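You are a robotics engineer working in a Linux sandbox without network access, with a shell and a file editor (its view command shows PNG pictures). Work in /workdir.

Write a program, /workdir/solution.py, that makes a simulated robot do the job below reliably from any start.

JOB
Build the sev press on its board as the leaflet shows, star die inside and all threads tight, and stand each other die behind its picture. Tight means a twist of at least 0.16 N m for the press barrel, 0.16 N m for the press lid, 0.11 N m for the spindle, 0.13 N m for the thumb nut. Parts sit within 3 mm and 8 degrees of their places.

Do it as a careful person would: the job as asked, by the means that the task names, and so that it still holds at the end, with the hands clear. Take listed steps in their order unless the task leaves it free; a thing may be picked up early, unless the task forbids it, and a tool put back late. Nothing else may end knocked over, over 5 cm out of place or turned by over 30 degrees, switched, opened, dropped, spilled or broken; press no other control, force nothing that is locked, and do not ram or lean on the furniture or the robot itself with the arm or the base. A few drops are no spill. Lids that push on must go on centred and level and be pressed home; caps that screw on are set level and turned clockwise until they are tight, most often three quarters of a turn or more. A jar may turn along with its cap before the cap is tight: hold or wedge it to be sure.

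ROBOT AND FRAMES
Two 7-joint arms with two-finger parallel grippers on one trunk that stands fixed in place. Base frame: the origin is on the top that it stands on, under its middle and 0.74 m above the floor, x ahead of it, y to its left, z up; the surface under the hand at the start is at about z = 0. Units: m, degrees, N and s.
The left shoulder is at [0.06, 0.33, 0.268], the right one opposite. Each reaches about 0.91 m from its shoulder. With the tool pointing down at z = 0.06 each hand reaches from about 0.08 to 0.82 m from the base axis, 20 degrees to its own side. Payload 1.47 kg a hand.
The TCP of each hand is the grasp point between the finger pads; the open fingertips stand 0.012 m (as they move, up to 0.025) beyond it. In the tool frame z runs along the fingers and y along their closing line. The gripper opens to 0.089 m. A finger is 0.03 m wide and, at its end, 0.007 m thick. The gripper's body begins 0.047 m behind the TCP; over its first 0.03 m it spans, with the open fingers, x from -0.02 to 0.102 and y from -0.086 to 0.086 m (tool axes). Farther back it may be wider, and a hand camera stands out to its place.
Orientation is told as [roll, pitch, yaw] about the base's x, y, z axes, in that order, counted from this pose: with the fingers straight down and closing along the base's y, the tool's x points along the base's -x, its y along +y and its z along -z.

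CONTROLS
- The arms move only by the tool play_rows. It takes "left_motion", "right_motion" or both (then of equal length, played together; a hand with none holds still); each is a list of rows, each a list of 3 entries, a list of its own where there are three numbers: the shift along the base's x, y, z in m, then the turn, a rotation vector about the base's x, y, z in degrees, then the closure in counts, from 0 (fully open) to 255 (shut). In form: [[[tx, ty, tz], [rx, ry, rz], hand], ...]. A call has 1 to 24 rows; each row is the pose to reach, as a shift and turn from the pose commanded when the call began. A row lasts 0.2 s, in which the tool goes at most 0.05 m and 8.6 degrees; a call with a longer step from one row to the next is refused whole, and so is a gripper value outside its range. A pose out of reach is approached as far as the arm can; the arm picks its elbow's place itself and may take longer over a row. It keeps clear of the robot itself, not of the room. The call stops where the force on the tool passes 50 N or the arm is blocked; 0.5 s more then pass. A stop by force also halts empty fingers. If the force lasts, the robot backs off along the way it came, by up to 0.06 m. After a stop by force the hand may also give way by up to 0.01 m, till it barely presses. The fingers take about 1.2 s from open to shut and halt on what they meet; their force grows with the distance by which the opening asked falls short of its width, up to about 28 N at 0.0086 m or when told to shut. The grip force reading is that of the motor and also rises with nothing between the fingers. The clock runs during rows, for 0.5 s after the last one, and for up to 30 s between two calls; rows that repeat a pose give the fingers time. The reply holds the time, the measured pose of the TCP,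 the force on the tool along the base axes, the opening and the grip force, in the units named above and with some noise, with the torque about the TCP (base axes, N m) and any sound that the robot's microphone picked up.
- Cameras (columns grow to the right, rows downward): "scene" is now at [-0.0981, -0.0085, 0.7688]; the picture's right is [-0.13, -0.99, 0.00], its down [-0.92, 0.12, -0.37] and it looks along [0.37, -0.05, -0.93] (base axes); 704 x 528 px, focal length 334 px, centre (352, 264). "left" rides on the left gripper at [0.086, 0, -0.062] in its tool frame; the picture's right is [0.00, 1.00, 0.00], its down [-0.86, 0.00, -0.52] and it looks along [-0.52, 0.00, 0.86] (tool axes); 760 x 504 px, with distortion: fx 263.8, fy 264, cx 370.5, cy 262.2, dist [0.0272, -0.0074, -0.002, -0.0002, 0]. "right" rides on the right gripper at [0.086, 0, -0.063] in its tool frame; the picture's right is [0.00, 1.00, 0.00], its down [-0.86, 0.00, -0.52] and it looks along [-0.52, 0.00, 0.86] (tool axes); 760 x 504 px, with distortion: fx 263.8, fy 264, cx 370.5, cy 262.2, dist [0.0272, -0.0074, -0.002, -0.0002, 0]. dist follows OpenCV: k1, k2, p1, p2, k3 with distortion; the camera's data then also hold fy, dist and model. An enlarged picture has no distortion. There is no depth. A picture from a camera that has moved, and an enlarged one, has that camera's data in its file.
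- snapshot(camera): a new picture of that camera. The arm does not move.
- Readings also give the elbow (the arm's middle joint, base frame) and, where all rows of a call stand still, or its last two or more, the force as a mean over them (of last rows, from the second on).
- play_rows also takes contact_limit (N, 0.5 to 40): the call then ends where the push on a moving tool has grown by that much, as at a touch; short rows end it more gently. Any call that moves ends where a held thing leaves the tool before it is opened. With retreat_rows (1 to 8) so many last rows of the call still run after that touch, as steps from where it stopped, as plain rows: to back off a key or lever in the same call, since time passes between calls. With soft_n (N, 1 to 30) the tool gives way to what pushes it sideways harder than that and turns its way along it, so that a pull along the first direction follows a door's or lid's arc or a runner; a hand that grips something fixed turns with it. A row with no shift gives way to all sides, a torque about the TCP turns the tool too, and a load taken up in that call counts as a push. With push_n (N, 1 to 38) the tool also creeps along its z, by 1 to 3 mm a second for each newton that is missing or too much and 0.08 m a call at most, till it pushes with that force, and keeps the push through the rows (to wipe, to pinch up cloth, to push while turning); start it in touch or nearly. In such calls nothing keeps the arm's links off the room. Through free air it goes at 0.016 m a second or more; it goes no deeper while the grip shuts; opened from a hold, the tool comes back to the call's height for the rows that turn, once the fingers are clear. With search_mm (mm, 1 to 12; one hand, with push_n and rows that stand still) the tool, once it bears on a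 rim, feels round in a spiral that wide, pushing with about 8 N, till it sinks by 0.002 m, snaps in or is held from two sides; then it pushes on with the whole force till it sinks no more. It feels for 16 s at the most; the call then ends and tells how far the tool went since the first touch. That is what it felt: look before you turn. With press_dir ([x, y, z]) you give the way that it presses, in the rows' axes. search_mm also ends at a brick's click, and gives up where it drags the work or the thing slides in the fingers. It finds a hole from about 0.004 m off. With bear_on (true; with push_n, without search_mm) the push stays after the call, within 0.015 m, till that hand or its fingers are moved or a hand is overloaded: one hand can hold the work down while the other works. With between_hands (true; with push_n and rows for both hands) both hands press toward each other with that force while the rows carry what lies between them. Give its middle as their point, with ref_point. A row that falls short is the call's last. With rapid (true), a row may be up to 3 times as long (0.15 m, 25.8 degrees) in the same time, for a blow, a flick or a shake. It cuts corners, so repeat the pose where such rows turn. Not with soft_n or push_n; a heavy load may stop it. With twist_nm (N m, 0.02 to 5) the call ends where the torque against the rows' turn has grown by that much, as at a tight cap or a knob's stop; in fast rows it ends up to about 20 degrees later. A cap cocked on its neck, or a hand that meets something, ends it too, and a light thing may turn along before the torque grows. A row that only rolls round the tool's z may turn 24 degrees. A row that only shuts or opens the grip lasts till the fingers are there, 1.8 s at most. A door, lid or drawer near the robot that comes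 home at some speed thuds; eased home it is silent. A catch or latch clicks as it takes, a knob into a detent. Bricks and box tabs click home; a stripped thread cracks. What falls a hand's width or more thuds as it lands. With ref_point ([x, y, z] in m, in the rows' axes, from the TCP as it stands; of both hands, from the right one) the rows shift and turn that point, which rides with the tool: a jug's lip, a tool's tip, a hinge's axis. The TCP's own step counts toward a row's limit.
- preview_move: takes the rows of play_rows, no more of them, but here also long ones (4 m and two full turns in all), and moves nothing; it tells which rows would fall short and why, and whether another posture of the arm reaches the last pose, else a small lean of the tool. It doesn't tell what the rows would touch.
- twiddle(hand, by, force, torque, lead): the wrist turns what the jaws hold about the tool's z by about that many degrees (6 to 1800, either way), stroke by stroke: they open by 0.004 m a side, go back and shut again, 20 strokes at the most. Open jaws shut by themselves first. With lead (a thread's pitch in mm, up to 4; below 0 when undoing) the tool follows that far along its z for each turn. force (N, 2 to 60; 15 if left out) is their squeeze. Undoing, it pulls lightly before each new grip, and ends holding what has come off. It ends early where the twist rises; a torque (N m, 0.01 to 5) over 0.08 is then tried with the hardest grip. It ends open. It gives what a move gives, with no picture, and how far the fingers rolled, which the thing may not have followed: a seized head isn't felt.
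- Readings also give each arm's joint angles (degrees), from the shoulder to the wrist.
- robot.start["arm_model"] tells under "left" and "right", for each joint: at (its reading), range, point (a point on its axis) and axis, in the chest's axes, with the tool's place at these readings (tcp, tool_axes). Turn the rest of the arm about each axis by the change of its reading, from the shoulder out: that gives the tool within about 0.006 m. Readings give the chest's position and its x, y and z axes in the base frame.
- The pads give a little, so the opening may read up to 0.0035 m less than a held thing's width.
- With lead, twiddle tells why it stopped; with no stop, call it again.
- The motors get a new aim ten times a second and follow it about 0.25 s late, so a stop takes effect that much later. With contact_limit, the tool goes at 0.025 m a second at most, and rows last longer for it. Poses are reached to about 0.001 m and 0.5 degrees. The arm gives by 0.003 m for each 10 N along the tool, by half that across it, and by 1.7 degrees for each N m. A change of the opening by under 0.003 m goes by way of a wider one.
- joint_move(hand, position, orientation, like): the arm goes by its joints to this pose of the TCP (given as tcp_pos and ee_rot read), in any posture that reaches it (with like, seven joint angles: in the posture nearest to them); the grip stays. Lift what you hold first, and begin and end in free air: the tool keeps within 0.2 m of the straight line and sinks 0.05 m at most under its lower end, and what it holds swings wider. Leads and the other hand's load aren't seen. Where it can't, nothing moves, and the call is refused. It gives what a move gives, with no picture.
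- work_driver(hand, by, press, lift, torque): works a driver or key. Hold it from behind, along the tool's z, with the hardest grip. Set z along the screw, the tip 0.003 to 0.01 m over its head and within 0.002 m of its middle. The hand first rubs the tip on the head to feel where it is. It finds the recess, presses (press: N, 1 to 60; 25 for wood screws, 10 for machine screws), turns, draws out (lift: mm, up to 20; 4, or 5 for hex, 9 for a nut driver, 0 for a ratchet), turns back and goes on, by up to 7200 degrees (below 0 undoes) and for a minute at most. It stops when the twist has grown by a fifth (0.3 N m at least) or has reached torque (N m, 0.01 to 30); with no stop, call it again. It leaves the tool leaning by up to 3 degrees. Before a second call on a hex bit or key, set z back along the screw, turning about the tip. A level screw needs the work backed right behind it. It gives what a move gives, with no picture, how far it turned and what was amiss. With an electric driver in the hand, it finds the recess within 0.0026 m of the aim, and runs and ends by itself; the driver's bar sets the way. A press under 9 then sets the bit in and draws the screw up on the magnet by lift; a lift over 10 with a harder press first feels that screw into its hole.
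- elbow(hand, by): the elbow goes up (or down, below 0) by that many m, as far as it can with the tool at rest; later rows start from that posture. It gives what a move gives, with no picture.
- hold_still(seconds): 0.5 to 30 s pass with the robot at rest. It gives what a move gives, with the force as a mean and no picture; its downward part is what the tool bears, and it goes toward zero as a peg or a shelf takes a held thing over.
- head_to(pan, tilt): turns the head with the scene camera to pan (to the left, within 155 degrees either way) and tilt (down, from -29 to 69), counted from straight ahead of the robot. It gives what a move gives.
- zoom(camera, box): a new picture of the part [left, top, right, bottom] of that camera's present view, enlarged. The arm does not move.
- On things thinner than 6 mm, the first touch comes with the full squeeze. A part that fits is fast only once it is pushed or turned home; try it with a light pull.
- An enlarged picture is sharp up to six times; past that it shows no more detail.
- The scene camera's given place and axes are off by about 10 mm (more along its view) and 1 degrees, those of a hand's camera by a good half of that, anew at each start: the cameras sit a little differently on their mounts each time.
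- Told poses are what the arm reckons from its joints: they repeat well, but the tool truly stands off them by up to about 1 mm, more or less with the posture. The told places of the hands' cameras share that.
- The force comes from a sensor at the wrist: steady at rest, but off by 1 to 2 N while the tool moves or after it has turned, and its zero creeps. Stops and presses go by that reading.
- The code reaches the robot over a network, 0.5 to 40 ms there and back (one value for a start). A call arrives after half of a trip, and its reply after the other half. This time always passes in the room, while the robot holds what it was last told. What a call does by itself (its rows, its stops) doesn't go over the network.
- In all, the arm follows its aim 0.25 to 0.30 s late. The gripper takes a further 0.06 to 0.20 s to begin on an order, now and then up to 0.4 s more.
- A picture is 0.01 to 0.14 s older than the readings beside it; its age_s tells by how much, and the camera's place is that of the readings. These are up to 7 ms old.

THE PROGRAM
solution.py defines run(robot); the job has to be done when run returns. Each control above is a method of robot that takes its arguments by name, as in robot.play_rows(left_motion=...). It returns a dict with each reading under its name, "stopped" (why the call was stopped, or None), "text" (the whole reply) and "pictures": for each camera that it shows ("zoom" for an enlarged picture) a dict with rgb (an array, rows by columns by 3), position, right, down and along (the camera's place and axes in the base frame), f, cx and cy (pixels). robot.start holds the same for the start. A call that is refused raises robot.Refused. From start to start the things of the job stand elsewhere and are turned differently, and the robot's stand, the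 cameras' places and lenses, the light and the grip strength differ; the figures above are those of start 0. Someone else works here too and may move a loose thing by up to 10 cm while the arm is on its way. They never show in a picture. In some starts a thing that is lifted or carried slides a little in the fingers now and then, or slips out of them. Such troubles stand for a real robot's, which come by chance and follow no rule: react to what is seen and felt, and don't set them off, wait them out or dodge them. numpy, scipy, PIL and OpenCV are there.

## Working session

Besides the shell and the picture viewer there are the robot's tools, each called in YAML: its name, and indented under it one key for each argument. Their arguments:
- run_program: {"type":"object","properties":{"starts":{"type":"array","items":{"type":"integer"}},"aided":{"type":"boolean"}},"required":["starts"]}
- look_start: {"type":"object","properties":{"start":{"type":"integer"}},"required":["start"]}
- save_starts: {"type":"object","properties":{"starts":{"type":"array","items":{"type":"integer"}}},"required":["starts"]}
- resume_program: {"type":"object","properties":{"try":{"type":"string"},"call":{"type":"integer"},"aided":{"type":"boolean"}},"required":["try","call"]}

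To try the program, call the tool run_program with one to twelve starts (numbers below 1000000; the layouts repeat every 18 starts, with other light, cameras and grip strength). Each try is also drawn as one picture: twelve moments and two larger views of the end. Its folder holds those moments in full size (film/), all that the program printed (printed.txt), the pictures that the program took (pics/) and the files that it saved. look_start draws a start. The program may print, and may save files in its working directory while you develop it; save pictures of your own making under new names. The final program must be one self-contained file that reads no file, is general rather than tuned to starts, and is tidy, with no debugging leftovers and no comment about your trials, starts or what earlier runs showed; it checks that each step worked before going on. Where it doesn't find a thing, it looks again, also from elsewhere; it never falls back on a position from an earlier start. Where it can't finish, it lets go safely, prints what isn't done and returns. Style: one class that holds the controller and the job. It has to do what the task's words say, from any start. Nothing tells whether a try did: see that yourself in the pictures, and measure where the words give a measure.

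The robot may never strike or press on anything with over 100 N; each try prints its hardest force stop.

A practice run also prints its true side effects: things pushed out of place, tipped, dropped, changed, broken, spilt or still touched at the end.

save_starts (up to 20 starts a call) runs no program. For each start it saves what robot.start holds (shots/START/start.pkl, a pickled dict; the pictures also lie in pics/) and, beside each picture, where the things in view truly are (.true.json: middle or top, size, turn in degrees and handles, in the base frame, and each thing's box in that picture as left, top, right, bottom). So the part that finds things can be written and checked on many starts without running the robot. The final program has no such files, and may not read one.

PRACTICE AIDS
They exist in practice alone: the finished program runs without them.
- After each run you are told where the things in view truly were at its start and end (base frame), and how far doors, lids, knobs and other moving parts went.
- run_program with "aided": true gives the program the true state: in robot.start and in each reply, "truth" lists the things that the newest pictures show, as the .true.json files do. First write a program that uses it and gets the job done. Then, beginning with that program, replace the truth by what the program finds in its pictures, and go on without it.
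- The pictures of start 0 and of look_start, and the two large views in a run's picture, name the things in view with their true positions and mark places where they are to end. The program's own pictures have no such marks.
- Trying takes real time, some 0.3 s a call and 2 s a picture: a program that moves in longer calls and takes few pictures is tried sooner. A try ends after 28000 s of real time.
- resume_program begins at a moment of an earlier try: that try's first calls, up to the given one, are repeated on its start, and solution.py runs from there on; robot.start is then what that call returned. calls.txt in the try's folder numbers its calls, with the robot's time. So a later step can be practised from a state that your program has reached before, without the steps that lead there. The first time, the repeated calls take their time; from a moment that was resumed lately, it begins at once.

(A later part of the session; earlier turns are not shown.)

```bash
cd /workdir; cat src/d_arm.py; sed -n 1,330p src/e_controller.py
```

```text
# ---------------------------------------------------------------- the arms

def spin(axis, radians):
    cross = np.array([[0, -axis[2], axis[1]], [axis[2], 0, -axis[0]], [-axis[1], axis[0], 0]])
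    return np.eye(3) + np.sin(radians) * cross + (1 - np.cos(radians)) * cross @ cross


def arm_chain(arm, angles):
    """The tool's pose, and the joints' points and axes, at these joint angles."""
    a, points, axes = arm["chest"], [], []
    for point, axis, angle in zip(arm["point"], arm["axis"], np.radians(angles - arm["at"])):
        points.append(carry(a, point))
        axes.append(a[:3, :3] @ axis)
        turned = spin(axis, angle)
        a = a @ pose(point - turned @ point, turned)
    return a @ arm["tool"], np.array(points), np.array(axes)


def arm_solve(arm, target, angles, wrist=None):
    """Joint angles near the given ones for this tool pose, with joint 5 near wrist if that is
    given; None if there are none. The joints' ranges aren't heeded."""
    angles = np.array(angles, float)
    for _ in range(60):
        tool, points, axes = arm_chain(arm, angles)
        miss = step_between(tool, target) * [1, 1, 1, 0.3, 0.3, 0.3]
        jacobian = np.r_[np.cross(axes, tool[:3, 3] - points).T, 0.3 * axes.T]
        if wrist is not None:
            jacobian = np.r_[jacobian, [[0, 0, 0.002, 0, 0, 0, 0], [0, 0, 0, 0, 0.006, 0, 0]]]
            miss = np.r_[miss, np.radians([-0.002 * angles[2], 0.006 * (wrist - angles[4])])]
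        step = np.degrees(np.linalg.solve(jacobian.T @ jacobian + 2e-5 * np.eye(7), jacobian.T @ miss))
        angles += step * min(1, 20 / (np.abs(step).max() + 1e-9))
        if np.abs(step).max() < 0.1:
            break
    return angles if np.linalg.norm(miss[:6]) < 0.002 else None


def joint_room(arm, angles):
    """How many degrees each joint is from the end of its range."""
    return np.minimum(angles - arm["range"][:, 0], arm["range"][:, 1] - angles)


def segment_points(a, b, count):
    return a + np.linspace(0, 1, count)[:, None] * (b - a)


def between(a, b, length, degrees):
    """Evenly spaced poses from a (left out) to b."""
    step = step_between(a, b)
    count = max(1, int(np.ceil(max(np.linalg.norm(step[:3]) / length, np.degrees(np.linalg.norm(step[3:])) / degrees) - 1e-6)))
    return [nudged(a, step * (i + 1) / count) for i in range(count)]


def along(start, waypoints, length, degrees):
    legs = [(a, b) for a, b in zip([start] + waypoints, waypoints) if not np.allclose(a, b)]
    return [p for a, b in legs for p in between(a, b, length, degrees)] or [start]


def as_rows(start, poses, closure):
    steps = [step_between(start, p) for p in poses]
    return [[s[:3].tolist(), np.degrees(s[3:]).tolist(), closure] for s in steps]


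# ---------------------------------------------------------------- the job

HANDS = ("left", "right")
SIDE = {"left": 1, "right": -1}
OTHER = {"left": "right", "right": "left"}
WRIST = np.array([-0.076, 0, -0.247])
COLUMNS = [tube(radius, z, x=60, y=y) for y in (330, -330) for radius, z in ((45, (0, 335)), (66, (0, 25)))]
MAST = [tube(58, (0, 47)), box((-133, 72), (-25, 25), (85, 107)), *placed(shift(x=0.022) @ turn("y", -15), [tube(22, (100, 800))])]
TABLE = box((-200, 900), (-900, 900), (-30, 0))
LOOSE = ("cross handle", "press barrel", "die ring", "press lid", "piston", "thumb nut")
FIXTURES = ("board", "leaflet", "die holder", "parts holder")
PRESS = ("die ring", "star die", "press barrel", "piston", "press lid", "spindle", "cross handle", "thumb nut")
STEEL = ("piston", "spindle")
DROPPED_IN = ("star die", "piston")
SLENDER = SPARE_DIES + ("spindle",)
PASSABLE = SLENDER + ("die ring", "press lid")
LEANS = np.array([-turn("xy", (roll, lean))[2, :3] for roll in range(-45, 46, 15) for lean in range(-45, 91, 5)])
LEVELS = np.array([0, 12, 18, 24]) * MM
SHUT = 255
HIGH = 0.35
FOUND = 0.55
RESTING = slack_of((4, 4, 0.6), (0.03, 0.03, 4))

# How a part is held: the fingertips' height over its origin, its width there, the opening to come
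# with and the opening to let go with (mm), and the step between the tool's possible yaws on it.
Grip = collections.namedtuple("Grip", "tips width coming leaving step")
GRIPS = {
    "die ring": Grip(8.8, 59, 74, 68, 60), "star die": Grip(-2.8, 50.8, 64, 60, 30),
    "press barrel": Grip(62, 52, 68, 64, 30), "piston": Grip(62, 14, 40, 17.5, 30),
    "press lid": Grip(3, 60, 74, 70, 30), "spindle": Grip(67, 22, 44, 34, 30),
    "cross handle": Grip(4.5, 22, 44, 32, 180), "thumb nut": Grip(7.5, 25, 40, 35, 30),
    "die holder": Grip(7, 70, 86, 84, 180), **dict.fromkeys(SPARE_DIES, Grip(0, 3, 20, 14, 180))}

# Where a part that has fallen can be gripped: the spot between the pads, which close along its y,
# the part's width there (mm) and the step between the possible turns about the spot's z (0: any).
Hold = collections.namedtuple("Hold", "spot width step")
HOLDS = {
    "die ring": [Hold(shift(z=0.01), 59, 60)], "press lid": [Hold(shift(z=0.008), 60, 0)],
    "press barrel": [Hold(shift(z=z), 52, 0) for z in (0.03, 0.065)],
    "piston": [Hold(shift(z=z), 14, 0) for z in (0.035, 0.055)],
    "spindle": [Hold(shift(z=0.045), 9.6, 0), Hold(shift(z=0.03), 9.6, 0)],
    "thumb nut": [Hold(shift(z=0.008), 25, 0), Hold(shift(z=0.0098) @ turn("x", 90), 19.6, 180)],
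    "cross handle": [Hold(shift(z=0.008), 22, 180), Hold(shift(z=0.008) @ turn("x", 90), 7.7, 180)],
    **dict.fromkeys(SPARE_DIES + ("star die",), [Hold(turn("z", 90), 50.8, 0)])}

# Where a part goes: its mate, its seat's height on that, how far over the seat it begins to enter
# and how far over it the hand sets it (mm), and the step between its possible yaws there.
Seat = collections.namedtuple("Seat", "mate height entry rest step")
SEATS = {
    "die ring": Seat("board", 16, 8, 0, 60), "star die": Seat("die ring", 4.5, 18.5, 18, 30),
    "press barrel": Seat("die ring", 6, 14, 6.2, 30), "piston": Seat("press barrel", 0, 95, 18, 30),
    "press lid": Seat("press barrel", 83, 12, 6, 30), "spindle": Seat("press lid", -8, 36, 16.3, 90),
    "cross handle": Seat("spindle", 78, 18, 0, 90), "thumb nut": Seat("spindle", 90, 10, 6.3, 30),
    **dict.fromkeys(SPARE_DIES, Seat("board", 35.3, 14.5, 0, 180))}

# A thread's pitch (mm), the twist that counts as tight and the twist to aim for (N m).
Thread = collections.namedtuple("Thread", "pitch tight goal")
THREADS = {"press barrel": Thread(2, 0.16, 0.23), "press lid": Thread(2, 0.16, 0.22),
           "spindle": Thread(4, 0.11, 0.17), "thumb nut": Thread(1, 0.13, 0.18)}


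def from_shoulder(hand, point):
    return (point - [0.06, SIDE[hand] * 0.33, 0]) * [1, 1, 0]


def easy_yaw(hand, point):
    """The tool's yaw at which the last joint is in the middle of its range."""
    x, y, _ = from_shoulder(hand, point)
    return np.degrees(np.arctan2(y, x)) + 180


def clear_of_shoulder(hand, point):
    """The point, moved outward if it is too close to the shoulder for the hand to pass its height."""
    out = from_shoulder(hand, point)
    return point + out * max(0, 0.21 / np.linalg.norm(out) - 1)


class SevPress:
    """The controller of the two arms and the job that it does."""

    def __init__(self, robot):
        self.robot = robot
        self.readings = dict(robot.start)
        self.bias = {hand: np.zeros(3) for hand in HANDS}
        self.arms = {hand: self.arm_model(hand) for hand in HANDS}
        self.aim = {hand: self.tool(hand) for hand in HANDS}
        self.closure = dict.fromkeys(HANDS, 0)
        self.width = dict.fromkeys(HANDS, 0)
        self.dead_ends = {hand: [] for hand in HANDS}
        self.lens = {name: dict(f=p["f"], centre=np.array([p["cx"], p["cy"]]), size=np.array(p["rgb"].shape[1::-1]))
                     for name, p in robot.start["pictures"].items()}
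        self.mount = {hand: inverse(self.tool(hand)) @ told_camera(robot.start["pictures"][hand]) for hand in HANDS}
        self.head = told_camera(robot.start["pictures"]["scene"])
        self.correction = {name: np.eye(4) for name in self.lens}
        self.body = COLUMNS + placed(turn("z", robot.start["head pan, tilt"][0]), MAST)
        self.things = {}
        self.held = {}
        self.calibrated = False
        self.carrier = {}
        self.home = {}
        self.last_seen = {}
        self.blocked = []
        self.slots = {}
        self.built = []

    # ---- readings

    def call(self, control, **arguments):
        reply = getattr(self.robot, control)(**arguments)
        self.readings.update(reply)
        return reply

    def arm_model(self, hand):
        told = self.readings["arm_model"][hand]
        arm = {key: np.array(told[key], float) for key in ("point", "axis", "at", "range")}
        arm["axis"] /= np.linalg.norm(arm["axis"], axis=1)[:, None]
        arm["tool"] = pose(told["tcp"], Rotation.from_matrix(np.array(told["tool_axes"]).T).as_matrix())
        arm["chest"] = pose(self.readings["chest position"])
        return arm

    def tool(self, hand):
        """The tool's pose, less the small offset between its reading and the told places of its camera."""
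        place = self.readings[hand + "_tcp_pos"] + self.bias[hand]
        return pose(place) @ turn("xyz", self.readings[hand + "_ee_rot"]) @ turn("y", 180)

    def angles(self, hand):
        return np.array(self.readings[hand + "_joint angles"])

    def opening(self, hand):
        return self.readings[hand + "_grip_width"]

    def grips(self, hand):
        """Whether the fingers stand as they should on what they were shut on, or have been opened."""
        return self.closure[hand] < SHUT or abs(self.opening(hand) - self.width[hand]) < min(0.005, 0.6 * self.width[hand])

    def feel_load(self, hand):
        if hand in self.held:
            if not self.grips(hand):
                raise LookupError(f"the {self.held[hand][0]} slipped out of the fingers")
            self.last_seen[self.held[hand][0]] = self.tool(hand)[:3, 3]

    def place(self, name, at):
        """Notes a thing's new pose; what it carries goes with it."""
        for rider in [rider for rider, carrier in self.carrier.items() if carrier == name]:
            self.place(rider, at @ inverse(self.things[name]) @ self.things[rider])
        self.things[name] = at

    def forget(self, name):
        """Notes that a part no longer stands where it did."""
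        self.last_seen[name] = carry(self.things.pop(name), MODELS[name]["middle"])
        self.carrier.pop(name, None)

    def solids(self, without=()):
        """The robot's own columns and all things that stand somewhere."""
        return self.body + [solid for name, at in self.things.items() if name not in without
                            for solid in placed(at, MODELS[name]["solids"])]

    def obstacles(self, hand, without=()):
        """The solids in a hand's way, with the other hand if that holds something out."""
        other = OTHER[hand]
        busy = hand_solids(self.opening(other)) + [CAMERA_SOLID] if other in self.held else []
        return self.solids(without) + placed(self.tool(other), busy)

    # ---- moving

    def play(self, hand, poses, **options):
        """Plays these poses as rows, and gives the reason if it was stopped on the way."""
        for first in range(0, len(poses), 24):
            part = poses[first:first + 24]
            reply = self.call("play_rows", **{hand + "_motion": as_rows(self.aim[hand], part, self.closure[hand])}, **options)
            self.aim[hand] = self.tool(hand) if reply["stopped"] or "push_n" in options else part[-1]
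            self.feel_load(hand)
            if reply["stopped"]:
                return reply["stopped"]
            if "out of reach" in reply["text"] and np.linalg.norm((self.tool(hand) - part[-1])[:3, 3]) > 0.004:
                self.aim[hand] = self.tool(hand)
                self.dead_ends[hand].append((part[-1][:3, 3], self.angles(hand)[5]))
                raise LookupError(f"the {hand} arm fell short")
        return None

    def move(self, hand, *waypoints, length=0.035, rest=2, **options):
        poses = along(self.aim[hand], list(waypoints), length, 8.4)
        return self.play(hand, poses + poses[-1:] * rest, **options)

    def steer(self, hand, target, length=0.005, **options):
        """Moves on to a target, making up for how far the arm now lags behind its aim."""
        return self.move(hand, nudged(target, step_between(self.tool(hand), self.aim[hand])), length=length, rest=3, **options)

    def lift(self, hand, height, length=0.02):
        return self.move(hand, shift(z=height) @ self.aim[hand], length=length)

    def grip(self, hand, opening):
        self.closure[hand] = int(np.clip(round(SHUT * (1 - opening / 0.0893)), 0, SHUT))
        self.play(hand, [self.aim[hand]] * 2)

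    def shut(self, hand, width):
        """Shuts the fingers. Tells whether they met something of this width."""
        self.width[hand] = width * MM
        self.grip(hand, 0)
        return self.grips(hand)

    def hand_skin(self, hand, opening, bare=False):
        """Points on the hand and on what it holds, in the tool's frame."""
        points = [skin_of(solid, 0.014) for solid in hand_solids(opening) + [CAMERA_SOLID]]
        if hand in self.held and not bare:
            name, at = self.held[hand]
            points.append(carry(at, MODELS[name]["skin"]))
        return np.vstack(points)

    @staticmethod
    def clearance(skin, poses, solids):
        points = np.vstack([carry(p, skin) for p in poses])
        hubs = np.array([carry(p, skin.mean(0)) for p in poses])
        reach = np.linalg.norm(skin - skin.mean(0), axis=1).max() + 0.03
        return min(0.03, distance([s for s in solids if distance([s], hubs).min() < reach], points).min())

    def follow(self, hand, angles, waypoints):
        """The joint angles at the end of these waypoints, or None if the arm can't go through them."""
        arm, tall = self.arms[hand], placed(self.things.get("leaflet", shift(z=-9)), MODELS["leaflet"]["solids"])
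        needed = np.minimum([5, 3, 5, 3, 5, 5, 12], joint_room(arm, angles) - 1)
        for p in along(arm_chain(arm, angles)[0], waypoints, 0.04, 20):
            angles = arm_solve(arm, p, angles)
            if angles is None or (joint_room(arm, angles) < needed).any() or angles[3] < 25:
                return None
            if any(np.linalg.norm(p[:3, 3] - place) < 0.03 and angles[5] * bend > 0 for place, bend in self.dead_ends[hand]):
                return None
            joints = arm_chain(arm, angles)[1]
            links = np.vstack([segment_points(joints[3], joints[4], 6), joints[6], carry(p, WRIST * UP)])
            if distance(tall if p[2, 2] < -0.9 else self.solids() + [TABLE], links).min() < 0.06:
                return None
        return angles

    def in_reach(self, hand, waypoints):
        rows = as_rows(self.aim[hand], along(self.aim[hand], waypoints, 0.3, 90)[:24], self.closure[hand])
        return "every row is in reach" in self.call("preview_move", **{hand + "_motion": rows})["text"]

    def route(self, hand, opening, start, angles, target, then):
        """Waypoints (up, across, down) to the target, clear of all things, from which the arm can
        go on through the poses `then`; None if there are none."""
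        skin, solids = self.hand_skin(hand, opening), self.obstacles(hand) + [TABLE]
        spin_step = step_between(start, target)[3:]
        angle = np.linalg.norm(spin_step)
        if np.linalg.norm(target[:2, 3] - start[:2, 3]) < 0.01 and angle < 0.1:
            return [target] if self.follow(hand, angles, [target, *then]) is not None else None
        spins = [spin_step] + ([spin_step * (1 - 2 * np.pi / angle)] if abs(spin_step[2]) > max(0.5, 0.8 * angle) else [])
        for detour, spin_step in itertools.product((0, 0.12), spins):
            for extra in (0, 0.025, 0.05, 0.08, 0.12, 0.17, 0.23, 0.3):
                height = max(start[2, 3], target[2, 3]) + extra
                a, b = (np.r_[p[:2, 3], height] for p in (start, target))
                before, after = [], [target]
                if height > 0.2:
                    a, b = clear_of_shoulder(hand, a), clear_of_shoulder(hand, b)
                    before = [pose(np.r_[p[:2], max(0.2, start[2, 3])], start[:3, :3]) for p in (start[:, 3], a)]
                    after = [pose(np.r_[p[:2], max(0.2, target[2, 3])], target[:3, :3]) for p in (b, target[:, 3])] + after
                across = [nudged(pose(a + (b - a) * k + [detour * np.sin(np.pi * k), 0, 0], start[:3, :3]),
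                                 np.r_[0, 0, 0, spin_step * k]) for k in np.linspace(0, 1, 5)]
                if self.clearance(skin, along(across[-1], after, 0.03, 15), solids) < 0.008:
                    return None
                poses = along(across[0], across, 0.03, 15)
                if self.clearance(skin, poses + [shift(z=-0.015) @ p for p in poses if hand in self.held], solids) > 0.015:
                    if self.follow(hand, angles, before + across + after + list(then)) is not None:
                        return before + across + after
                    break
        return None

    def parking(self, hand):
        """The pose and posture, high over the table and to the side, in which the arm waits."""
        at = pointing_down((0.34, SIDE[hand] * 0.46, HIGH), 180 + SIDE[hand] * 25)
        return at, arm_solve(self.arms[hand], at, [-25, -30, 0, 130, 0, 80, 0], 0)

    def overhand(self, hand, target, way):
        """A pose and posture with the wrist outside the tool, from which the arm gets at a target close to its shoulder."""
        arm = self.arms[hand]
        angles = np.array([0, -20, -50 * way, 120, 150 * way, -75, 0])
        at = arm_chain(arm, angles)[0]
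        at = pointing_down(np.r_[at[:2, 3], HIGH], tool_yaw(at))
        angles = arm_solve(arm, at, angles)
        swing = wrap(easy_yaw(hand, target[:3, 3]) - easy_yaw(hand, at[:3, 3]))
        angles[0] += swing * arm["axis"][0, 2]
        angles[6] = wrap(angles[6] + (tool_yaw(target) - tool_yaw(at) - swing) * arm_chain(arm, angles)[2][6, 2])
        angles = np.clip(angles, arm["range"][:, 0] + 8, arm["range"][:, 1] - 8)
        return arm_chain(arm, angles)[0], angles

    def rise(self, hand):
        """Takes the hand up over everything, clear of its shoulder and not too far from it."""
        start = self.aim[hand]
        low = shift(z=max(0, 0.2 - start[2, 3])) @ start
        out = from_shoulder(hand, start[:3, 3])
        reach = np.linalg.norm(out)
        for farthest in (0.9, 0.6, 0.5, 0.4):
            across = pose(out * (np.clip(reach, 0.25, farthest) / reach - 1))
            waypoints = [low, across @ low if reach < 0.25 else low, across @ shift(z=max(0, HIGH - start[2, 3])) @ start]
            if np.allclose(start, waypoints[-1], atol=0.01):
                return
            if self.in_reach(hand, waypoints):
                break
        self.move(hand, *waypoints, length=0.045, rest=0)

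    def swing(self, hand, angles):
        at = arm_chain(self.arms[hand], angles)[0] @ turn("y", 180)
        self.call("joint_move", hand=hand, position=at[:3, 3].tolist(), like=angles.tolist(),
                  orientation=Rotation.from_matrix(at[:3, :3]).as_euler("xyz", degrees=True).tolist())
        self.aim[hand] = self.tool(hand)
        self.feel_load(hand)

    def go_home(self, hand, angles):
        """Takes the arm to a high posture. With a load, the wrist is bent over in short moves."""
        if np.abs(self.angles(hand) - angles).max() <= 8:
            return
        if max(self.angles(hand)[5], angles[5]) < 0:
            self.park(hand)
        self.rise(hand)
        start = self.angles(hand)
        if hand in self.held and start[5] * angles[5] < 0:
            for share, bend in ((0.17, -58), (0.33, -30), (0.5, -15), (0.5, 15), (0.75, 50)):
                midway = start + share * (angles - start)
                midway[5] = bend * np.sign(angles[5])
                with contextlib.suppress(self.robot.Refused):
                    self.swing(hand, midway)
        self.swing(hand, angles)

    def park(self, hand):
        self.go_home(hand, self.parking(hand)[1])

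    def travel(self, options, opening=None):
        """Goes to the first of these (hand, target, poses to go on through) that can be reached: from where
        the arm is, else by way of another posture. Gives its number, or None."""
        for stage, (number, (hand, target, then)) in itertools.product(("here", "parked", 1, -1), list(enumerate(options))):
            close = np.linalg.norm(from_shoulder(hand, target[:3, 3])) < 0.27
            if stage == "here" and (close or hand in self.held or self.angles(hand)[5] > 0):
```

```bash
cd /workdir; sed -n 331,620p src/e_controller.py
```

```text
                start, angles = self.aim[hand], self.angles(hand)
            elif stage == "parked":
                start, angles = self.parking(hand)
            elif stage != "here" and close:
                start, angles = self.overhand(hand, target, stage)
            else:
                continue
            waypoints = self.route(hand, opening or self.opening(hand), start, angles, target, then)
            if waypoints is None:
                continue
            if OTHER[hand] not in self.held:
                self.park(OTHER[hand])
            try:
                self.go_home(hand, angles)
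            except self.robot.Refused:
                continue
            if opening and abs(opening - self.opening(hand)) > 0.003:
                self.grip(hand, opening)
            if self.in_reach(hand, waypoints + list(then)):
                stopped = self.move(hand, *waypoints, length=0.03 if hand in self.held else 0.045, rest=3)
                if stopped:
                    raise RuntimeError(f"the {hand} arm was stopped on its way: {stopped}")
                return number
        return None

    def travel_cheaply(self, options, opening=None):
        """Goes to one of the cheapest of these (cost, hand, target, poses to go on through, ...) that can
        be reached, and gives it; else None."""
        options = sorted(options, key=lambda option: option[0])
        for first in range(0, min(len(options), 180), 6):
            number = self.travel([option[1:4] for option in options[first:first + 6]], opening)
            if number is not None:
                return options[first + number]
        return None

    @staticmethod
    def strain(hand, tool, wish=0):
        """How far a pose is from the arm's easiest ones."""
        off = wrap(tool_yaw(tool) - easy_yaw(hand, tool[:3, 3]) - wish)
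        return abs(off) / 90 + 8 * abs(np.linalg.norm(from_shoulder(hand, carry(tool, WRIST * UP))) - 0.4)

    # ---- seeing

    def look(self, camera, point=None, radius=None, part=(0, 0, 1, 1)):
        """An enlarged view of what lies within radius of a point, or of a part of the camera's picture."""
        lens = self.lens[camera]
        frame = np.array(part) * np.tile(lens["size"], 2)
        if point is not None:
            told = self.head if camera == "scene" else self.tool(camera) @ self.mount[camera]
            seen = carry(inverse(told @ self.correction[camera]), point)
            half = lens["size"] / 2 * np.clip(2 * lens["f"] * radius * np.linalg.norm(seen) / seen[2] ** 2 / lens["size"][1], 1 / 6, 1)
            middle = np.clip(pixels(lens, seen), half, lens["size"] - half)
            frame = np.r_[middle - half, middle + half]
        picture = self.call("zoom", camera=camera, box=[round(v) for v in frame])["pictures"]["zoom"]
        told = told_camera(picture)
        view = dict(name=camera, rgb=picture["rgb"], f=picture["f"], centre=np.array([picture["cx"], picture["cy"]]) - 0.5,
                    told=told, camera=told @ self.correction[camera], hands=[])
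        if camera == "scene":
            self.head = told
        else:
            view["tool"], view["read"] = told @ inverse(self.mount[camera]), self.tool(camera)
            if self.calibrated:
                self.bias[camera] += 0.3 * (view["tool"] - view["read"])[:3, 3]
        for hand in HANDS:
            tool = view["tool"] if hand == camera else self.tool(hand)
            view["hands"] += placed(tool, hand_solids(self.opening(hand)))
        return view

    def occluders(self, view, name):
        solids = self.solids(without=[name]) + view["hands"]
        for hand, (held, at) in self.held.items():
            if held != name:
                solids += placed(view.get("tool", self.tool(hand)) @ at, MODELS[held]["solids"])
        return solids

    def measure(self, view, name, guess, reach, swing=0, slack=RESTING, plane=np.eye(3)):
        """Fits a thing near a guessed pose. Gives the pose and the share of its edges that were seen."""
        shape, others = MODELS[name], self.occluders(view, name)
        at, share = guess, 0
        for searched in (False, True):
            edges = visible_edges(view, shape, at, others)
            if len(edges) < 20:
                return guess, 0
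            if searched:
                at, share = fit_edges([(view, edges)], at, at, slack)
            else:
                at = search_edges(view, edges, at, reach, swing, plane)
        return at, share

    def unexplained(self, view):
        """The pixels that show metal where no known thing is."""
        tones, size = colours(view), pixel_size(view, on_level(view, np.array([view["rgb"].shape[1::-1]]) / 2, 0)[0])
        brush = np.ones((1 + 2 * round(0.002 / size),) * 2, np.uint8)
        known = cv2.dilate(silhouette(view, self.solids(without=["board", "die holder", "parts holder"]) + view["hands"]), brush)
        board = cv2.dilate(silhouette(view, placed(self.things["board"], MODELS["board"]["solids"])), brush)
        pale = np.max([tones["grey"], tones["white"], tones["red"]], axis=0) * (1 - board)
        metal = (np.maximum(tones["brass"], pale) > 0.6) * (1 - known)
        return cv2.morphologyEx(cv2.morphologyEx(metal, cv2.MORPH_OPEN, np.ones((3, 3))), cv2.MORPH_CLOSE, brush)

    def strays(self, view, name):
        """The places where a view shows something unexplained that might be this part."""
        metal, found = self.unexplained(view), []
        for contour in cv2.findContours(metal, cv2.RETR_EXTERNAL, cv2.CHAIN_APPROX_NONE)[0]:
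            point = on_level(view, contour[:, 0], 0.015).mean(0)
            area = cv2.contourArea(contour) * (pixel_size(view, point) / MODELS[name]["radius"]) ** 2
            if 0.06 < area < 8 and -0.15 < point[0] < 0.8 and abs(point[1]) < 0.9:
                patch = cv2.drawContours(np.zeros_like(metal), [contour], 0, 1, -1)
                if name not in STEEL or colours(view)["brass"][patch > 0].mean() < 0.3:
                    found.append(point)
        return found

    def measure_lying(self, views, name, guess, slack):
        """Fits a part freely in several views. Gives the pose and the edges that each view should show."""
        shape, at = MODELS[name], guess
        for reaches in ((10, 7, 5, 4), (5, 4, 3, 2), (2, 1.6, 1.6)):
            sights = [(view, visible_edges(view, shape, at, self.occluders(view, name))) for view in views]
            sights = [(view, thinned(edges, min(shape["radius"] / 12, 0.003))) for view, edges in sights if len(edges) > 20]
            if sights:
                at, _ = fit_edges(sights, at, guess, slack, reaches)
        return at, sights

    def search_lying(self, views, name, point):
        """The best match of a part that lies anyhow at about this point, as (merit, pose)."""
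        shape, best = MODELS[name], (0, None)
        paints = [self.unexplained(view) for view in views]
        for guess in lying_poses(views, paints, shape, point):
            at, sights = self.measure_lying(views, name, guess, slack_of((8, 8, 8), (15, 15, 15)))
            if len(sights) == len(views) and carry(at, shape["skin"])[:, 2].min() > -0.004:
                merit = 0
                for (view, edges), paint in zip(sights, paints):
                    near = silhouette(view, placed(pose(point), [tube(1.5 * shape["radius"] / MM, (-15, 15))])) & paint
                    explained = (silhouette(view, placed(at, shape["solids"])) & near).sum() / (1 + near.sum())
                    field = edge_field(view, max(1, 0.4 * MM / pixel_size(view, point)))
                    merit += edge_score(view, moved(at, edges), np.zeros((1, 3)), field)[0] * np.sqrt(explained) / len(views)
                best = max(best, (merit, at), key=lambda item: item[0])
        return best

    def search(self, views, names, near=None):
        """Finds these things in the views, the clearest first; near limits it to (point, radius)."""
        found = []
        for name, view in itertools.product(names, views):
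            shape = MODELS[name]
            centre, radius = near or ((0.3, 0, 0), 0.7)
            spots = square_grid(radius, np.clip(shape["radius"] / 8, 0.004, 0.01)) + np.r_[centre[:2], 0]
            spots = spots[(spots[:, 0] > -0.15) & (spots[:, 0] < 0.78)]
            match = detect(view, shape, [(np.eye(4), shape["period"])], spots, self.occluders(view, name),
                           1.5 if self.calibrated else 8)
            if match and match[0] > (0.4 if name == "leaflet" else 0.5):
                found.append((*match, name))
        for merit, at, name in sorted(found, key=lambda item: -item[0]):
            if name not in self.things and distance(self.solids(), carry(at, MODELS[name]["skin"] * 0.8) + 2 * MM * UP).min() > 0:
                self.things[name] = at

    def overviews(self, whole=False):
        """Lots of views that cover the table: from the head and the parked hands, then from elsewhere."""
        for hand in HANDS:
            self.park(hand)
        views = [self.look("scene", np.array([0.3, y, 0]), 0.32) for y in (0.25, -0.25)] + ([self.look("scene")] if whole else [])
        yield views + [self.look(hand, np.array([0.25, SIDE[hand] * 0.4, 0]), 0.2) for hand in HANDS]
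        for (x, y, yaw), hand in itertools.product(((0.25, 0.12, 180), (0.4, 0.25, 90), (0.2, 0.55, 270), (0.42, 0.45, 0)), HANDS):
            if self.travel([(hand, pointing_down((x, SIDE[hand] * y, 0.32), SIDE[hand] * yaw), [])]) is not None:
                yield [self.look(hand, part=(0.12, 0, 0.88, 0.76))]

    def survey(self, names):
        """Looks over the table for these things."""
        for name in names:
            self.things.pop(name, None)
        for views in self.overviews("leaflet" in names):
            for _ in range(2):
                self.search(views, [name for name in names if name not in self.things])
            if all(name in self.things for name in names):
                return
        raise RuntimeError("can't find the " + ", ".join(name for name in names if name not in self.things))

    def views_around(self, point, radius, height, count):
        """Views of what lies within radius of a point, each from another side."""
        views, sides = [], []
        for _ in range(count):
            options = [(self.strain(hand, tool) / 2 + 15 * (back + extra) + 2 * any(view["name"] != hand for view in views[-1:]), hand, tool, [])
                       for hand in HANDS for back in (0.02, 0.09) for extra in (0, 0.1) for yaw in range(0, 360, 30)
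                       for tool in [pointing_down(np.r_[point[:2], height + extra], yaw) @ shift(x=back)]
                       if all(abs(wrap(yaw - side)) > 75 for side in sides)]
            chosen = self.travel_cheaply(options, 0.07)
            if chosen:
                views.append(self.look(chosen[1], point, radius))
                sides.append(tool_yaw(chosen[2]))
        return views

    def examine(self, name, point):
        """Looks closely at what lies at about this point. Gives its match with a part as (merit, pose)."""
        radius = MODELS[name]["radius"]
        views = self.views_around(point, radius + 0.03, 0.08 + radius, 3)
        nearest = [min(self.strays(view, name) + [point + 9], key=lambda stray: np.linalg.norm(stray - point)) for view in views]
        nearest = [stray for stray in nearest if np.linalg.norm(stray - point) < radius + 0.03]
        return self.search_lying(views, name, np.mean(nearest, 0)) if nearest and len(views) > 1 else (0, None)

    def hunt(self, name):
        """Finds a part that has fallen, wherever and however it lies."""
        near, tried, best = self.last_seen[name] * [1, 1, 0], [], (0, None)
        for number, views in enumerate(itertools.chain([self.views_around(near, 0.15, 0.22, 1)], self.overviews())):
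            points = sorted((point for view in views for point in self.strays(view, name)), key=lambda point: np.linalg.norm(point - near))
            for point in points[:4] + ([self.home_of(name)[:3, 3]] if name in self.home else []):
                if best[0] < 0.45 and all(np.linalg.norm((point - other)[:2]) > 0.025 for other in tried):
                    tried.append(point)
                    best = max(best, self.examine(name, point), key=lambda match: match[0])
            if best[0] > (0.25 if number else 0.45):
                return self.settle(name, best[1])
        raise RuntimeError(f"can't find the {name}")

    def home_of(self, name):
        holder, at = self.home[name]
        return self.things[holder] @ at

    def settle(self, name, at):
        """Notes how a fallen part lies; exactly so, where it lies level or is back in its holder."""
        shape = MODELS[name]
        if shape["tilts"] == 90 and at[2, 2] < 0:
            at = at @ pose(shape["middle"]) @ turn("x", 180) @ pose(-shape["middle"])
        if abs(at[2, 2]) > 0.995:
            at = pose(carry(at, shape["middle"])) @ turn("z", yaw_of(at)) @ turn("x", 180 * (at[2, 2] < 0)) @ pose(-shape["middle"])
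            gap = min(LEVELS - carry(at, shape["skin"])[:, 2].min(), key=abs)
            at = shift(z=gap * (abs(gap) < 0.003)) @ at
        if name in self.home:
            home = self.home_of(name)
            if np.linalg.norm((at - home)[:3, 3]) < 0.004 and abs(at[:3, 2] @ home[:3, 2]) > 0.99:
                self.carrier[name] = self.home[name][0]
                at = home if name in SPARE_DIES else at
        self.things[name] = at

    def adjust(self, views, board_slack):
        """Corrects a camera's place on its mount, and the board's pose, by views of the board."""
        camera, board, sightings, nearer = views[0]["name"], self.things["board"], [], 0
        for view in views:
            loose, toward = slack_of((20, 20, 20), (2, 2, 3)), view["camera"][:3, 3] - board[:3, 3]
            for nearer in sorted(np.linspace(-0.09, 0.09, 7), key=lambda step, last=nearer: abs(step - last)):
                at, _ = self.measure(view, "board", pose(toward * nearer) @ board, 0.035, 5, loose)
                at, share = self.measure(view, "board", at, 0.002, 0, loose)
                if share > 0.8:
                    break
            if share > 0.7:
                edges = moved(at, visible_edges(view, MODELS["board"], at, self.occluders(view, "board")))
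                spread = np.linalg.inv(edge_equations(view, edges, at[:3, 3], 2)[0]) + slack_of([0.25] * 3, [0.04] * 3)
                sightings.append((view["told"], inverse(view["camera"]) @ at, np.linalg.inv(np.linalg.cholesky(spread))))
        if len(sightings) < min(len(views), 3):
            return False

        def misses(x):
            return np.concatenate([weight @ step_between(nudged(board, x[6:]), told @ nudged(np.eye(4), x[:6]) @ seen)
                                   for told, seen, weight in sightings]
                                  + [x[:6] / ([0.01] * 3 + [0.02] * 3), x[6:] / np.sqrt(np.diag(board_slack))])

        result = least_squares(misses, np.zeros(12), x_scale=0.001)
        if np.abs(result.fun).max() > 6:
            return False
        self.correction[camera] = nudged(np.eye(4), result.x[:6])
        self.things["board"] = nudged(board, result.x[6:])
        return True

    def calibrate(self, hand):
        """Views the board from three sides to learn where the hand's camera truly sits."""
        for _ in range(3):
            board = self.things["board"]
            self.things["board"] = shift(*board[:2, 3]) @ turn("z", yaw_of(board))
            middle, views, used = np.r_[board[:2, 3], 0.024], [], []
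            for wish in (-90, 0, 90):
                yaws = sorted(range(-150, 151, 30), key=lambda yaw: abs(yaw - wish))
                yaws = [yaw for yaw in yaws if all(abs(wrap(yaw - other)) >= 60 for other in used)]
                targets = [pointing_down(middle + 0.17 * UP, easy_yaw(hand, middle) + yaw) @ shift(x=0.04) for yaw in yaws]
                number = self.travel([(hand, target, []) for target in targets])
                if number is not None:
                    views.append(self.look(hand, middle, 0.13))
                    used.append(yaws[number])
            if len(views) == 3 and self.adjust(views, slack_of((30, 30, 0.01), (0.01, 0.01, 5))):
                rows = np.vstack([np.c_[view["read"][:3, :3], np.eye(3, 2)] for view in views])
                gaps = np.concatenate([(view["told"] - view["read"])[:3, 3] for view in views])
                offsets = np.linalg.lstsq(rows, gaps, rcond=None)[0]
                axes = Rotation.from_matrix([(inverse(view["read"]) @ view["told"])[:3, :3] for view in views]).mean()
                self.mount[hand] = pose(offsets[:3], axes.as_matrix())
                self.bias[hand][:2] += offsets[3:]
                return
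            self.survey(["board"])
        raise RuntimeError(f"can't calibrate the {hand} camera")
```

```bash
cd /workdir; sed -n 1,320p src/f_job.py
```

```text
    def tell_patterns(self, view, spots, scale):
        """The name of the die whose pattern shows at each of these poses, or None if that is unclear."""
        scores = np.zeros((len(spots), len(SPARE_DIES)))
        field = edge_field(view, max(0.6, 0.15 * MM / pixel_size(view, np.mean(spots, 0)[:3, 3])))
        for (i, at), (j, name) in itertools.product(enumerate(spots), enumerate(SPARE_DIES)):
            edges = moved(at, die_pattern(name, 0) * [scale, scale, 1, 1, 1, 1])
            edges = edges[in_sight(view, edges[:, :3], [], view["hands"]) & (edges[:, 2] > 0.02)]
            if len(edges):
                scores[i, j] = edge_score(view, edges, square_grid(0.0015, 0.0003) @ at[:3, :3].T, field).max()
        orders = sorted(itertools.permutations(range(len(spots))), key=lambda order: -scores[range(len(spots)), order].sum())
        best, second = (scores[range(len(spots)), order] for order in orders[:2])
        return [SPARE_DIES[j] for j in orders[0]] if best.min() > 0.15 and best.sum() > second.sum() + 0.2 else None

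    def views_of(self, name, yaws, height, back):
        """Takes a hand to one side of a thing after another, and gives the hand each time that it has measured it there."""
        yaws = list(yaws)
        for _ in range(4):
            at = self.things[name]
            choices = [(hand, pointing_down(np.r_[at[:2, 3], height], yaw_of(at) + yaw) @ shift(x=back), yaw)
                       for hand in HANDS for yaw in yaws]
            choices.sort(key=lambda choice: self.strain(*choice[:2]))
            number = self.travel([(hand, target, []) for hand, target, _ in choices])
            if number is None:
                break
            hand, _, yaw = choices[number]
            if self.locate(hand, name, 0.012):
                yaws.remove(yaw)
                yield hand
            else:
                self.find_again(hand, name)

    def read_board(self):
        """Learns from the pictures on the board which slot is for which die."""
        for hand in self.views_of("board", range(0, 360, 90), 0.19, 0):
            spots = [self.things["board"] @ shift(x * MM, y * MM, 0.024) for x, y in PICTURES]
            names = self.tell_patterns(self.look(hand, np.mean(spots, 0)[:3, 3], 0.06), spots, 0.74)
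            if names:
                self.slots = dict(zip(names, SLOTS))
                return
        raise RuntimeError("can't read the pictures on the board")

    def read_dies(self):
        """Learns which die stands where in the die holder."""
        for hand in self.views_of("die holder", (0, 180, -25, 25, 155, 205), 0.16, 0.1):
            spots = [self.things["die holder"] @ shift(x=x, z=0.0294) @ turn("z", 90) @ STANDING for x in (-0.09, -0.03, 0.03, 0.09)]
            view = self.look_at(hand, "die holder", self.things["die holder"], -0.02)
            face = np.sign(carry(inverse(spots[0]), view["camera"][:3, 3])[2]) * 1.5 * MM
            names = self.tell_patterns(view, [at @ shift(z=face) for at in spots], 1)
            if names:
                self.things.update(zip(names, spots))
                self.carrier.update(dict.fromkeys(names, "die holder"))
                return
        raise RuntimeError("can't tell the dies apart")

    def prepare(self):
        self.survey(["board", "leaflet"])
        for hand in HANDS:
            self.calibrate(hand)
        self.park("right")
        self.adjust([self.look("scene", self.things["board"][:3, 3], 0.14)], slack_of([0.1] * 3, [0.02] * 3))
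        self.calibrated = True
        self.locate("scene", "leaflet", 0.03)
        self.survey(FIXTURES[2:] + LOOSE)
        for name, at in (("star die", shift(y=-0.04, z=0.0255)), ("spindle", shift(y=0.04, z=0.012))):
            self.things[name], self.carrier[name] = self.things["parts holder"] @ at, "parts holder"
        self.read_board()
        self.read_dies()
        self.home = {name: (holder, inverse(self.things[holder]) @ self.things[name]) for name, holder in self.carrier.items()}

    # ---- taking

    def look_at(self, camera, name, at, margin=0.012):
        return self.look(camera, carry(at, MODELS[name]["middle"]), MODELS[name]["radius"] + margin)

    def locate(self, camera, name, reach):
        """Measures a thing that stands. Tells whether it was there."""
        guess = self.things[name]
        view = self.look_at(camera, name, guess, reach + 0.004)
        at, share = self.measure(view, name, guess, reach, 6 if MODELS[name]["period"] else 0)
        if share > FOUND:
            self.place(name, at)
        return share > FOUND

    def find_again(self, hand, name):
        """Looks for a thing that isn't where it was: first close by, then all over the table."""
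        if name in self.carrier and not self.locate(hand, self.carrier[name], 0.012):
            name = self.carrier[name]
        riders = {rider: self.things.pop(rider) for rider in self.riders(name)}
        last = self.things.pop(name)
        self.carrier.pop(name, None)
        self.search([self.look(hand, last[:3, 3], 0.13)], [name], (last[:3, 3], 0.13))
        if name not in self.things and name not in FIXTURES:
            self.last_seen[name] = last[:3, 3]
            raise LookupError(f"the {name} isn't where it was")
        if name not in self.things:
            self.survey([name])
        if MODELS[name]["period"] == 180 and abs(wrap(yaw_of(self.things[name]) - yaw_of(last))) > 90:
            self.things[name] = self.things[name] @ turn("z", 180)
        self.things.update({rider: self.things[name] @ inverse(last) @ at for rider, at in riders.items()})

    def riders(self, name):
        direct = [rider for rider, carrier in self.carrier.items() if carrier == name]
        return direct + [further for rider in direct for further in self.riders(rider)]

    @staticmethod
    def grasps(name, at):
        """The tool's poses for taking a part that stands at this pose."""
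        grip = GRIPS[name]
        spots = carry(at, np.array([(x, 0, 0) for x in ((-0.06, 0, 0.06) if name == "die holder" else (0,))]))
        return [pointing_down(spot + (grip.tips * MM + finger_tip(grip.width * MM)) * UP, yaw_of(at) + yaw)
                for spot in spots for yaw in range(0, 360, grip.step)]

    def shunned(self, tool):
        """A cost for grips at which the fingers have met something before."""
        return 4 * sum(np.linalg.norm((tool - other)[:3, 3]) < 0.01 and abs(tool[:3, 1] @ other[:3, 1]) > 0.9 for other in self.blocked)

    def ranked(self, choices, opening, touched, wish=0):
        """The (hand, pose, cost) choices at which the hand has room, as (hand, pose), the best first.
        The fingers may come close to the things named in touched."""
        costs = []
        for hand, tool, cost in choices:
            room = min(self.clearance(self.hand_skin(hand, opening * MM, bare=True), [tool, shift(z=0.03) @ tool], self.obstacles(hand, touched)),
                       self.clearance(skin_of(hand_solids(opening * MM)[1]), [tool], self.solids() + [TABLE]))
            if room > 0.003:
                costs.append((cost + self.strain(hand, tool, wish) + 150 * max(0, 0.018 - room), hand, tool))
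        return [choice[1:] for choice in sorted(costs, key=lambda choice: choice[0])]

    def headroom(self, name, tool):
        """How far the hand has to rise from a grasp to be over the part."""
        fingers = np.vstack([skin_of(solid) for solid in hand_solids(GRIPS[name].coming * MM)])
        return carry(self.things[name], MODELS[name]["skin"])[:, 2].max() - carry(tool, fingers)[:, 2].min()

    def hover(self, name):
        """Takes a free hand over a part. Gives the hand and the part's pose in its fingers to be, or None."""
        choices = [(hand, tool, self.shunned(tool)) for hand in HANDS if hand not in self.held for tool in self.grasps(name, self.things[name])]
        choices = self.ranked(choices, GRIPS[name].coming, [name, self.carrier.get(name)])
        number = self.travel([(hand, shift(z=max(self.headroom(name, tool) + 0.03, 0.14 - tool[2, 3])) @ tool, [tool])
                              for hand, tool in choices], GRIPS[name].coming * MM)
        return None if number is None else (choices[number][0], inverse(choices[number][1]) @ self.things[name])

    def close_in(self, hand, name, within, width):
        """Goes the last bit to a part and shuts the fingers on it."""
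        tool = self.things[name] @ inverse(within)
        if self.steer(hand, tool, contact_limit=6) and np.linalg.norm((self.tool(hand) - tool)[:3, 3]) > 0.002:
            self.blocked.append(tool)
            trouble = f"the fingers met something at the {name}"
        elif self.shut(hand, width):
            return
        else:
            trouble = f"the fingers missed the {name}"
        if name not in FIXTURES:
            self.forget(name)
        raise LookupError(trouble)

    def seize(self, name):
        """Measures a thing from above and shuts the fingers on it. Gives the hand and the thing's pose
        in it, or None if no hand gets at it."""
        marker = self.carrier[name] if name in SPARE_DIES else name
        for _ in range(3):
            hovering = self.hover(name)
            if hovering is None:
                return None
            hand, within = hovering
            top = self.headroom(name, self.things[name] @ inverse(within))
            if self.locate(hand, marker, 0.012):
                self.move(hand, shift(z=top + 0.008) @ self.things[name] @ inverse(within), length=0.02, rest=3)
                if self.locate(hand, marker, 0.004):
                    self.steer(hand, shift(z=top + 0.003) @ self.things[name] @ inverse(within))
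                    self.close_in(hand, name, within, GRIPS[name].width)
                    return hand, within
                self.lift(hand, 0.06)
            self.find_again(hand, marker)
        if name not in FIXTURES:
            self.forget(name)
        raise LookupError(f"can't measure the {name}")

    def take(self, name):
        """Grips a part that stands, measures it in the fingers and lifts it. Gives the hand, or None."""
        seized = self.seize(name)
        if seized is None:
            return None
        hand, within = seized
        if name in SPARE_DIES:
            within[[0, 2], 3] = (inverse(self.tool(hand)) @ self.things[name])[[0, 2], 3]
        else:
            view = self.look_at(hand, name, self.things[name])
            at, share = self.measure(view, name, self.things[name], 0.002, 0, slack_of((2, 2, 0.2), (0.2, 0.2, 2)))
            within = inverse(view["tool"]) @ (at if share > FOUND else self.things[name])
        self.lift_off(hand, name, within)
        return hand

    def lift_off(self, hand, name, within):
        self.held[hand] = name, within
        self.forget(name)
        self.lift(hand, 0.045 if name == "spindle" else 0.03, length=0.005)
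        self.check_hold(hand)

    def check_hold(self, hand):
        """Measures the part in the fingers anew, for it may have slid. A die that is seen edge-on tells nothing."""
        name, within = self.held[hand]
        if name in SPARE_DIES and abs(within[1, 2]) > 0.9:
            return
        view = self.look_at(hand, name, self.tool(hand) @ within)
        axes, guess = view["tool"][:3, :3], view["tool"] @ within
        before = agreement(view, moved(guess, visible_edges(view, MODELS[name], guess, self.occluders(view, name))))
        at, share = self.measure(view, name, guess, 0.008, 3, slack_of((2, 0.5, 2), (0.4, 2, 0.5), axes), axes[:, [2, 0, 1]])
        if share > max(FOUND, before + 0.1):
            self.held[hand] = name, inverse(view["tool"]) @ at

    def draw_out(self):
        """Slides the die holder a little outward if a die stands too close to a shoulder for the hand."""
        out = min((from_shoulder(hand, self.things[die][:3, 3]) for hand in HANDS for die in SPARE_DIES), key=np.linalg.norm)
        seized = self.seize("die holder") if np.linalg.norm(out) < 0.142 else None
        if seized is None:
            return
        hand, _ = seized
        step = out * min(0.152 - np.linalg.norm(out), 0.04) / np.linalg.norm(out)
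        others = self.solids(without=["die holder", *SPARE_DIES])
        slides = [pose(carry(turn("z", yaw), step)) for yaw in (0, 20, -20, 40, -40)]
        slide = max(slides, key=lambda slide: min(0.01, self.clearance(MODELS["die holder"]["skin"], [slide @ self.things["die holder"]], others)))
        before = self.tool(hand)
        self.move(hand, slide @ self.aim[hand], length=0.005, contact_limit=12)
        self.place("die holder", self.tool(hand) @ inverse(before) @ self.things["die holder"])
        self.grip(hand, GRIPS["die holder"].leaving * MM)
        self.lift(hand, 0.06)

    # ---- parts that have fallen

    def holds(self, name):
        """The ways to close the fingers on a part as it lies: the part's pose, a pose between the pads and the width."""
        for spot, width, step in HOLDS[name]:
            at = self.things[name]
            level = 0 if step else np.degrees(np.arctan2(*(at @ spot)[2, 1::-1]))
            for spin_by in level + np.arange(0, 360, step or 30):
                middle = at @ spot @ turn("z", spin_by)
                across = middle[:3, 1]
                if abs(across[2]) < (0.55 if step else 0.2):
                    ahead = np.cross(UP, across) / np.linalg.norm(across[:2])
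                    down = pose(middle[:3, 3], np.c_[ahead, across, np.cross(ahead, across)])
                    for lean in range(-30, 61, 15):
                        yield at if MODELS[name]["period"] else middle @ inverse(spot), down @ turn("y", lean), width

    @staticmethod
    def landings(name, within, width):
        """The turns of the tool for setting a held part down, each as (cost, pose over the origin), the best first.
        The part is to end as upright, and to drop as little, as the room for the hand allows."""
        ups = np.vstack([LEANS, within[:3, 2]])
        shut, wide = hand_solids(width * MM), hand_solids((width + 12) * MM)
        fingers, body = (np.vstack([skin_of(solid, 1) for solid in solids]) for solids in (shut + wide, wide[:2] + [CAMERA_SOLID]))
        part = -(carry(within, MODELS[name]["skin"]) @ ups.T).min(0)
        heights = np.max([part, 0.002 - (fingers @ ups.T).min(0), 0.009 - (body @ ups.T).min(0), 0.07 - WRIST @ ups.T], axis=0)
        tilts, leans = (np.degrees(np.arccos(np.clip(ups @ axis, -1, 1))) for axis in (within[:3, 2], -UP))
        tilts = np.abs(90 - tilts) if name == "spindle" else np.minimum(tilts, 2 * MODELS[name]["tilts"] - tilts)
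        costs = tilts / 12 + (heights - part) / 0.004 + leans / 40
        return [(costs[i], pose(heights[i] * UP, Rotation.align_vectors([UP], [ups[i]])[0].as_matrix())) for i in np.argsort(costs)[:4]]

    def outlook(self, name, within, width):
        """The cost of standing up a part that is held in this way, and whether that goes by way of the other hand."""
        landing = np.inf if name in SLENDER else self.landings(name, within, width)[0][0]
        upright = STANDING if name in SPARE_DIES else np.eye(4)
        tool = upright @ inverse(within)
        if name in PASSABLE and abs(tool[2, 2]) < 0.6:
            skin, giver = self.hand_skin(None, GRIPS[name].coming * MM), placed(tool, hand_solids(width * MM) + [CAMERA_SOLID])
            room = max(self.clearance(skin, [taker], giver) for taker in self.grasps(name, upright))
            passing = 4 + 300 * max(0, 0.01 - room) + 3 * abs(tool[2, 2])
            if room > 0.004 and passing < landing:
                return passing, True
        return landing, False

    def ways_to_grip(self, name, opening):
        """For each hold that leaves room for the hand, the best place on the pads: (cost, tool, part in the tool, width)."""
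        skin, solids, others = self.hand_skin(None, opening), self.solids() + [TABLE], self.solids(without=[name]) + [TABLE]
        for at, middle, width in self.holds(name):
            ways, pads = [], np.vstack([skin_of(solid, 0.006) for solid in hand_solids(width * MM)[2::4]])
            for x, depth in itertools.product((-0.009, 0, 0.009), (0.0018, 0.004, 0.007, 0.011)):
                tool = middle @ shift(x=x, z=depth - finger_tip(width * MM))
                if self.clearance(pads, [tool], others) > -0.0005:
                    room = self.clearance(skin, [tool @ shift(z=-back) for back in (0, 0.025, 0.05)], solids)
                    cost = 300 * max(0, 0.006 - room) + 30 * abs(x) + 0.008 / depth + 2 * (1 + tool[2, 2]) + self.shunned(tool)
                    ways += [(cost, tool, inverse(tool) @ at)] if room > 0.0015 else []
            ways = [(cost + self.outlook(name, within, width)[0], tool, within, width)
                    for cost, tool, within in sorted(ways, key=lambda way: way[0])[:4]]
            if ways and min(way[0] for way in ways) < np.inf:
                yield min(ways, key=lambda way: way[0])

    def pick_up(self, name):
        """Lifts a part that lies or has no room, gripped so that it can be stood up. Gives the hand."""
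        for margin in (18, 8):
            opening = (HOLDS[name][0].width + margin) * MM
            chosen = self.travel_cheaply([(cost + self.strain(hand, tool) / 2, hand, tool @ shift(z=-0.08), [tool], within, width)
                                          for cost, tool, within, width in self.ways_to_grip(name, opening) for hand in HANDS], opening)
            if chosen:
                break
        else:
            raise RuntimeError(f"can't get at the {name}")
        _, hand, _, (tool,), within, width = chosen
        self.things[name] = tool @ within
        if not self.locate(hand, name, 0.01):
            self.forget(name)
            raise LookupError(f"the {name} isn't where it was")
        self.close_in(hand, name, within, width)
        self.lift_off(hand, name, within)
        return hand

    def set_down(self, hand):
        """Puts what the hand holds on a free spot of the table, as upright as it can."""
        name, within = self.held[hand]
        width, options = self.opening(hand) / MM, []
        spots = square_grid(0.56, 0.04)
        spots = spots[(spots[:, 0] > 0.19) & (distance(self.solids(), spots + 0.01 * UP) > MODELS[name]["radius"] + 0.04)]
        for (cost, landing), spot, yaw in itertools.product(self.landings(name, within, width), spots, range(0, 360, 45)):
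            tool = pose(spot) @ turn("z", yaw) @ landing
            options.append((cost + self.strain(hand, tool) + 2 * np.linalg.norm(spot - self.aim[hand][:3, 3]), tool))
        skin, solids = self.hand_skin(hand, (width + 12) * MM), self.solids()
        chosen = self.travel_cheaply([(cost, hand, shift(z=0.04) @ tool, [tool, tool @ shift(z=-0.07)])
                                      for cost, tool in sorted(options, key=lambda option: option[0])[:400]
                                      if self.clearance(skin, [tool, tool @ shift(z=-0.07)], solids) > 0.02])
        if chosen is None:
            raise RuntimeError(f"can't find room to set down the {name}")
```

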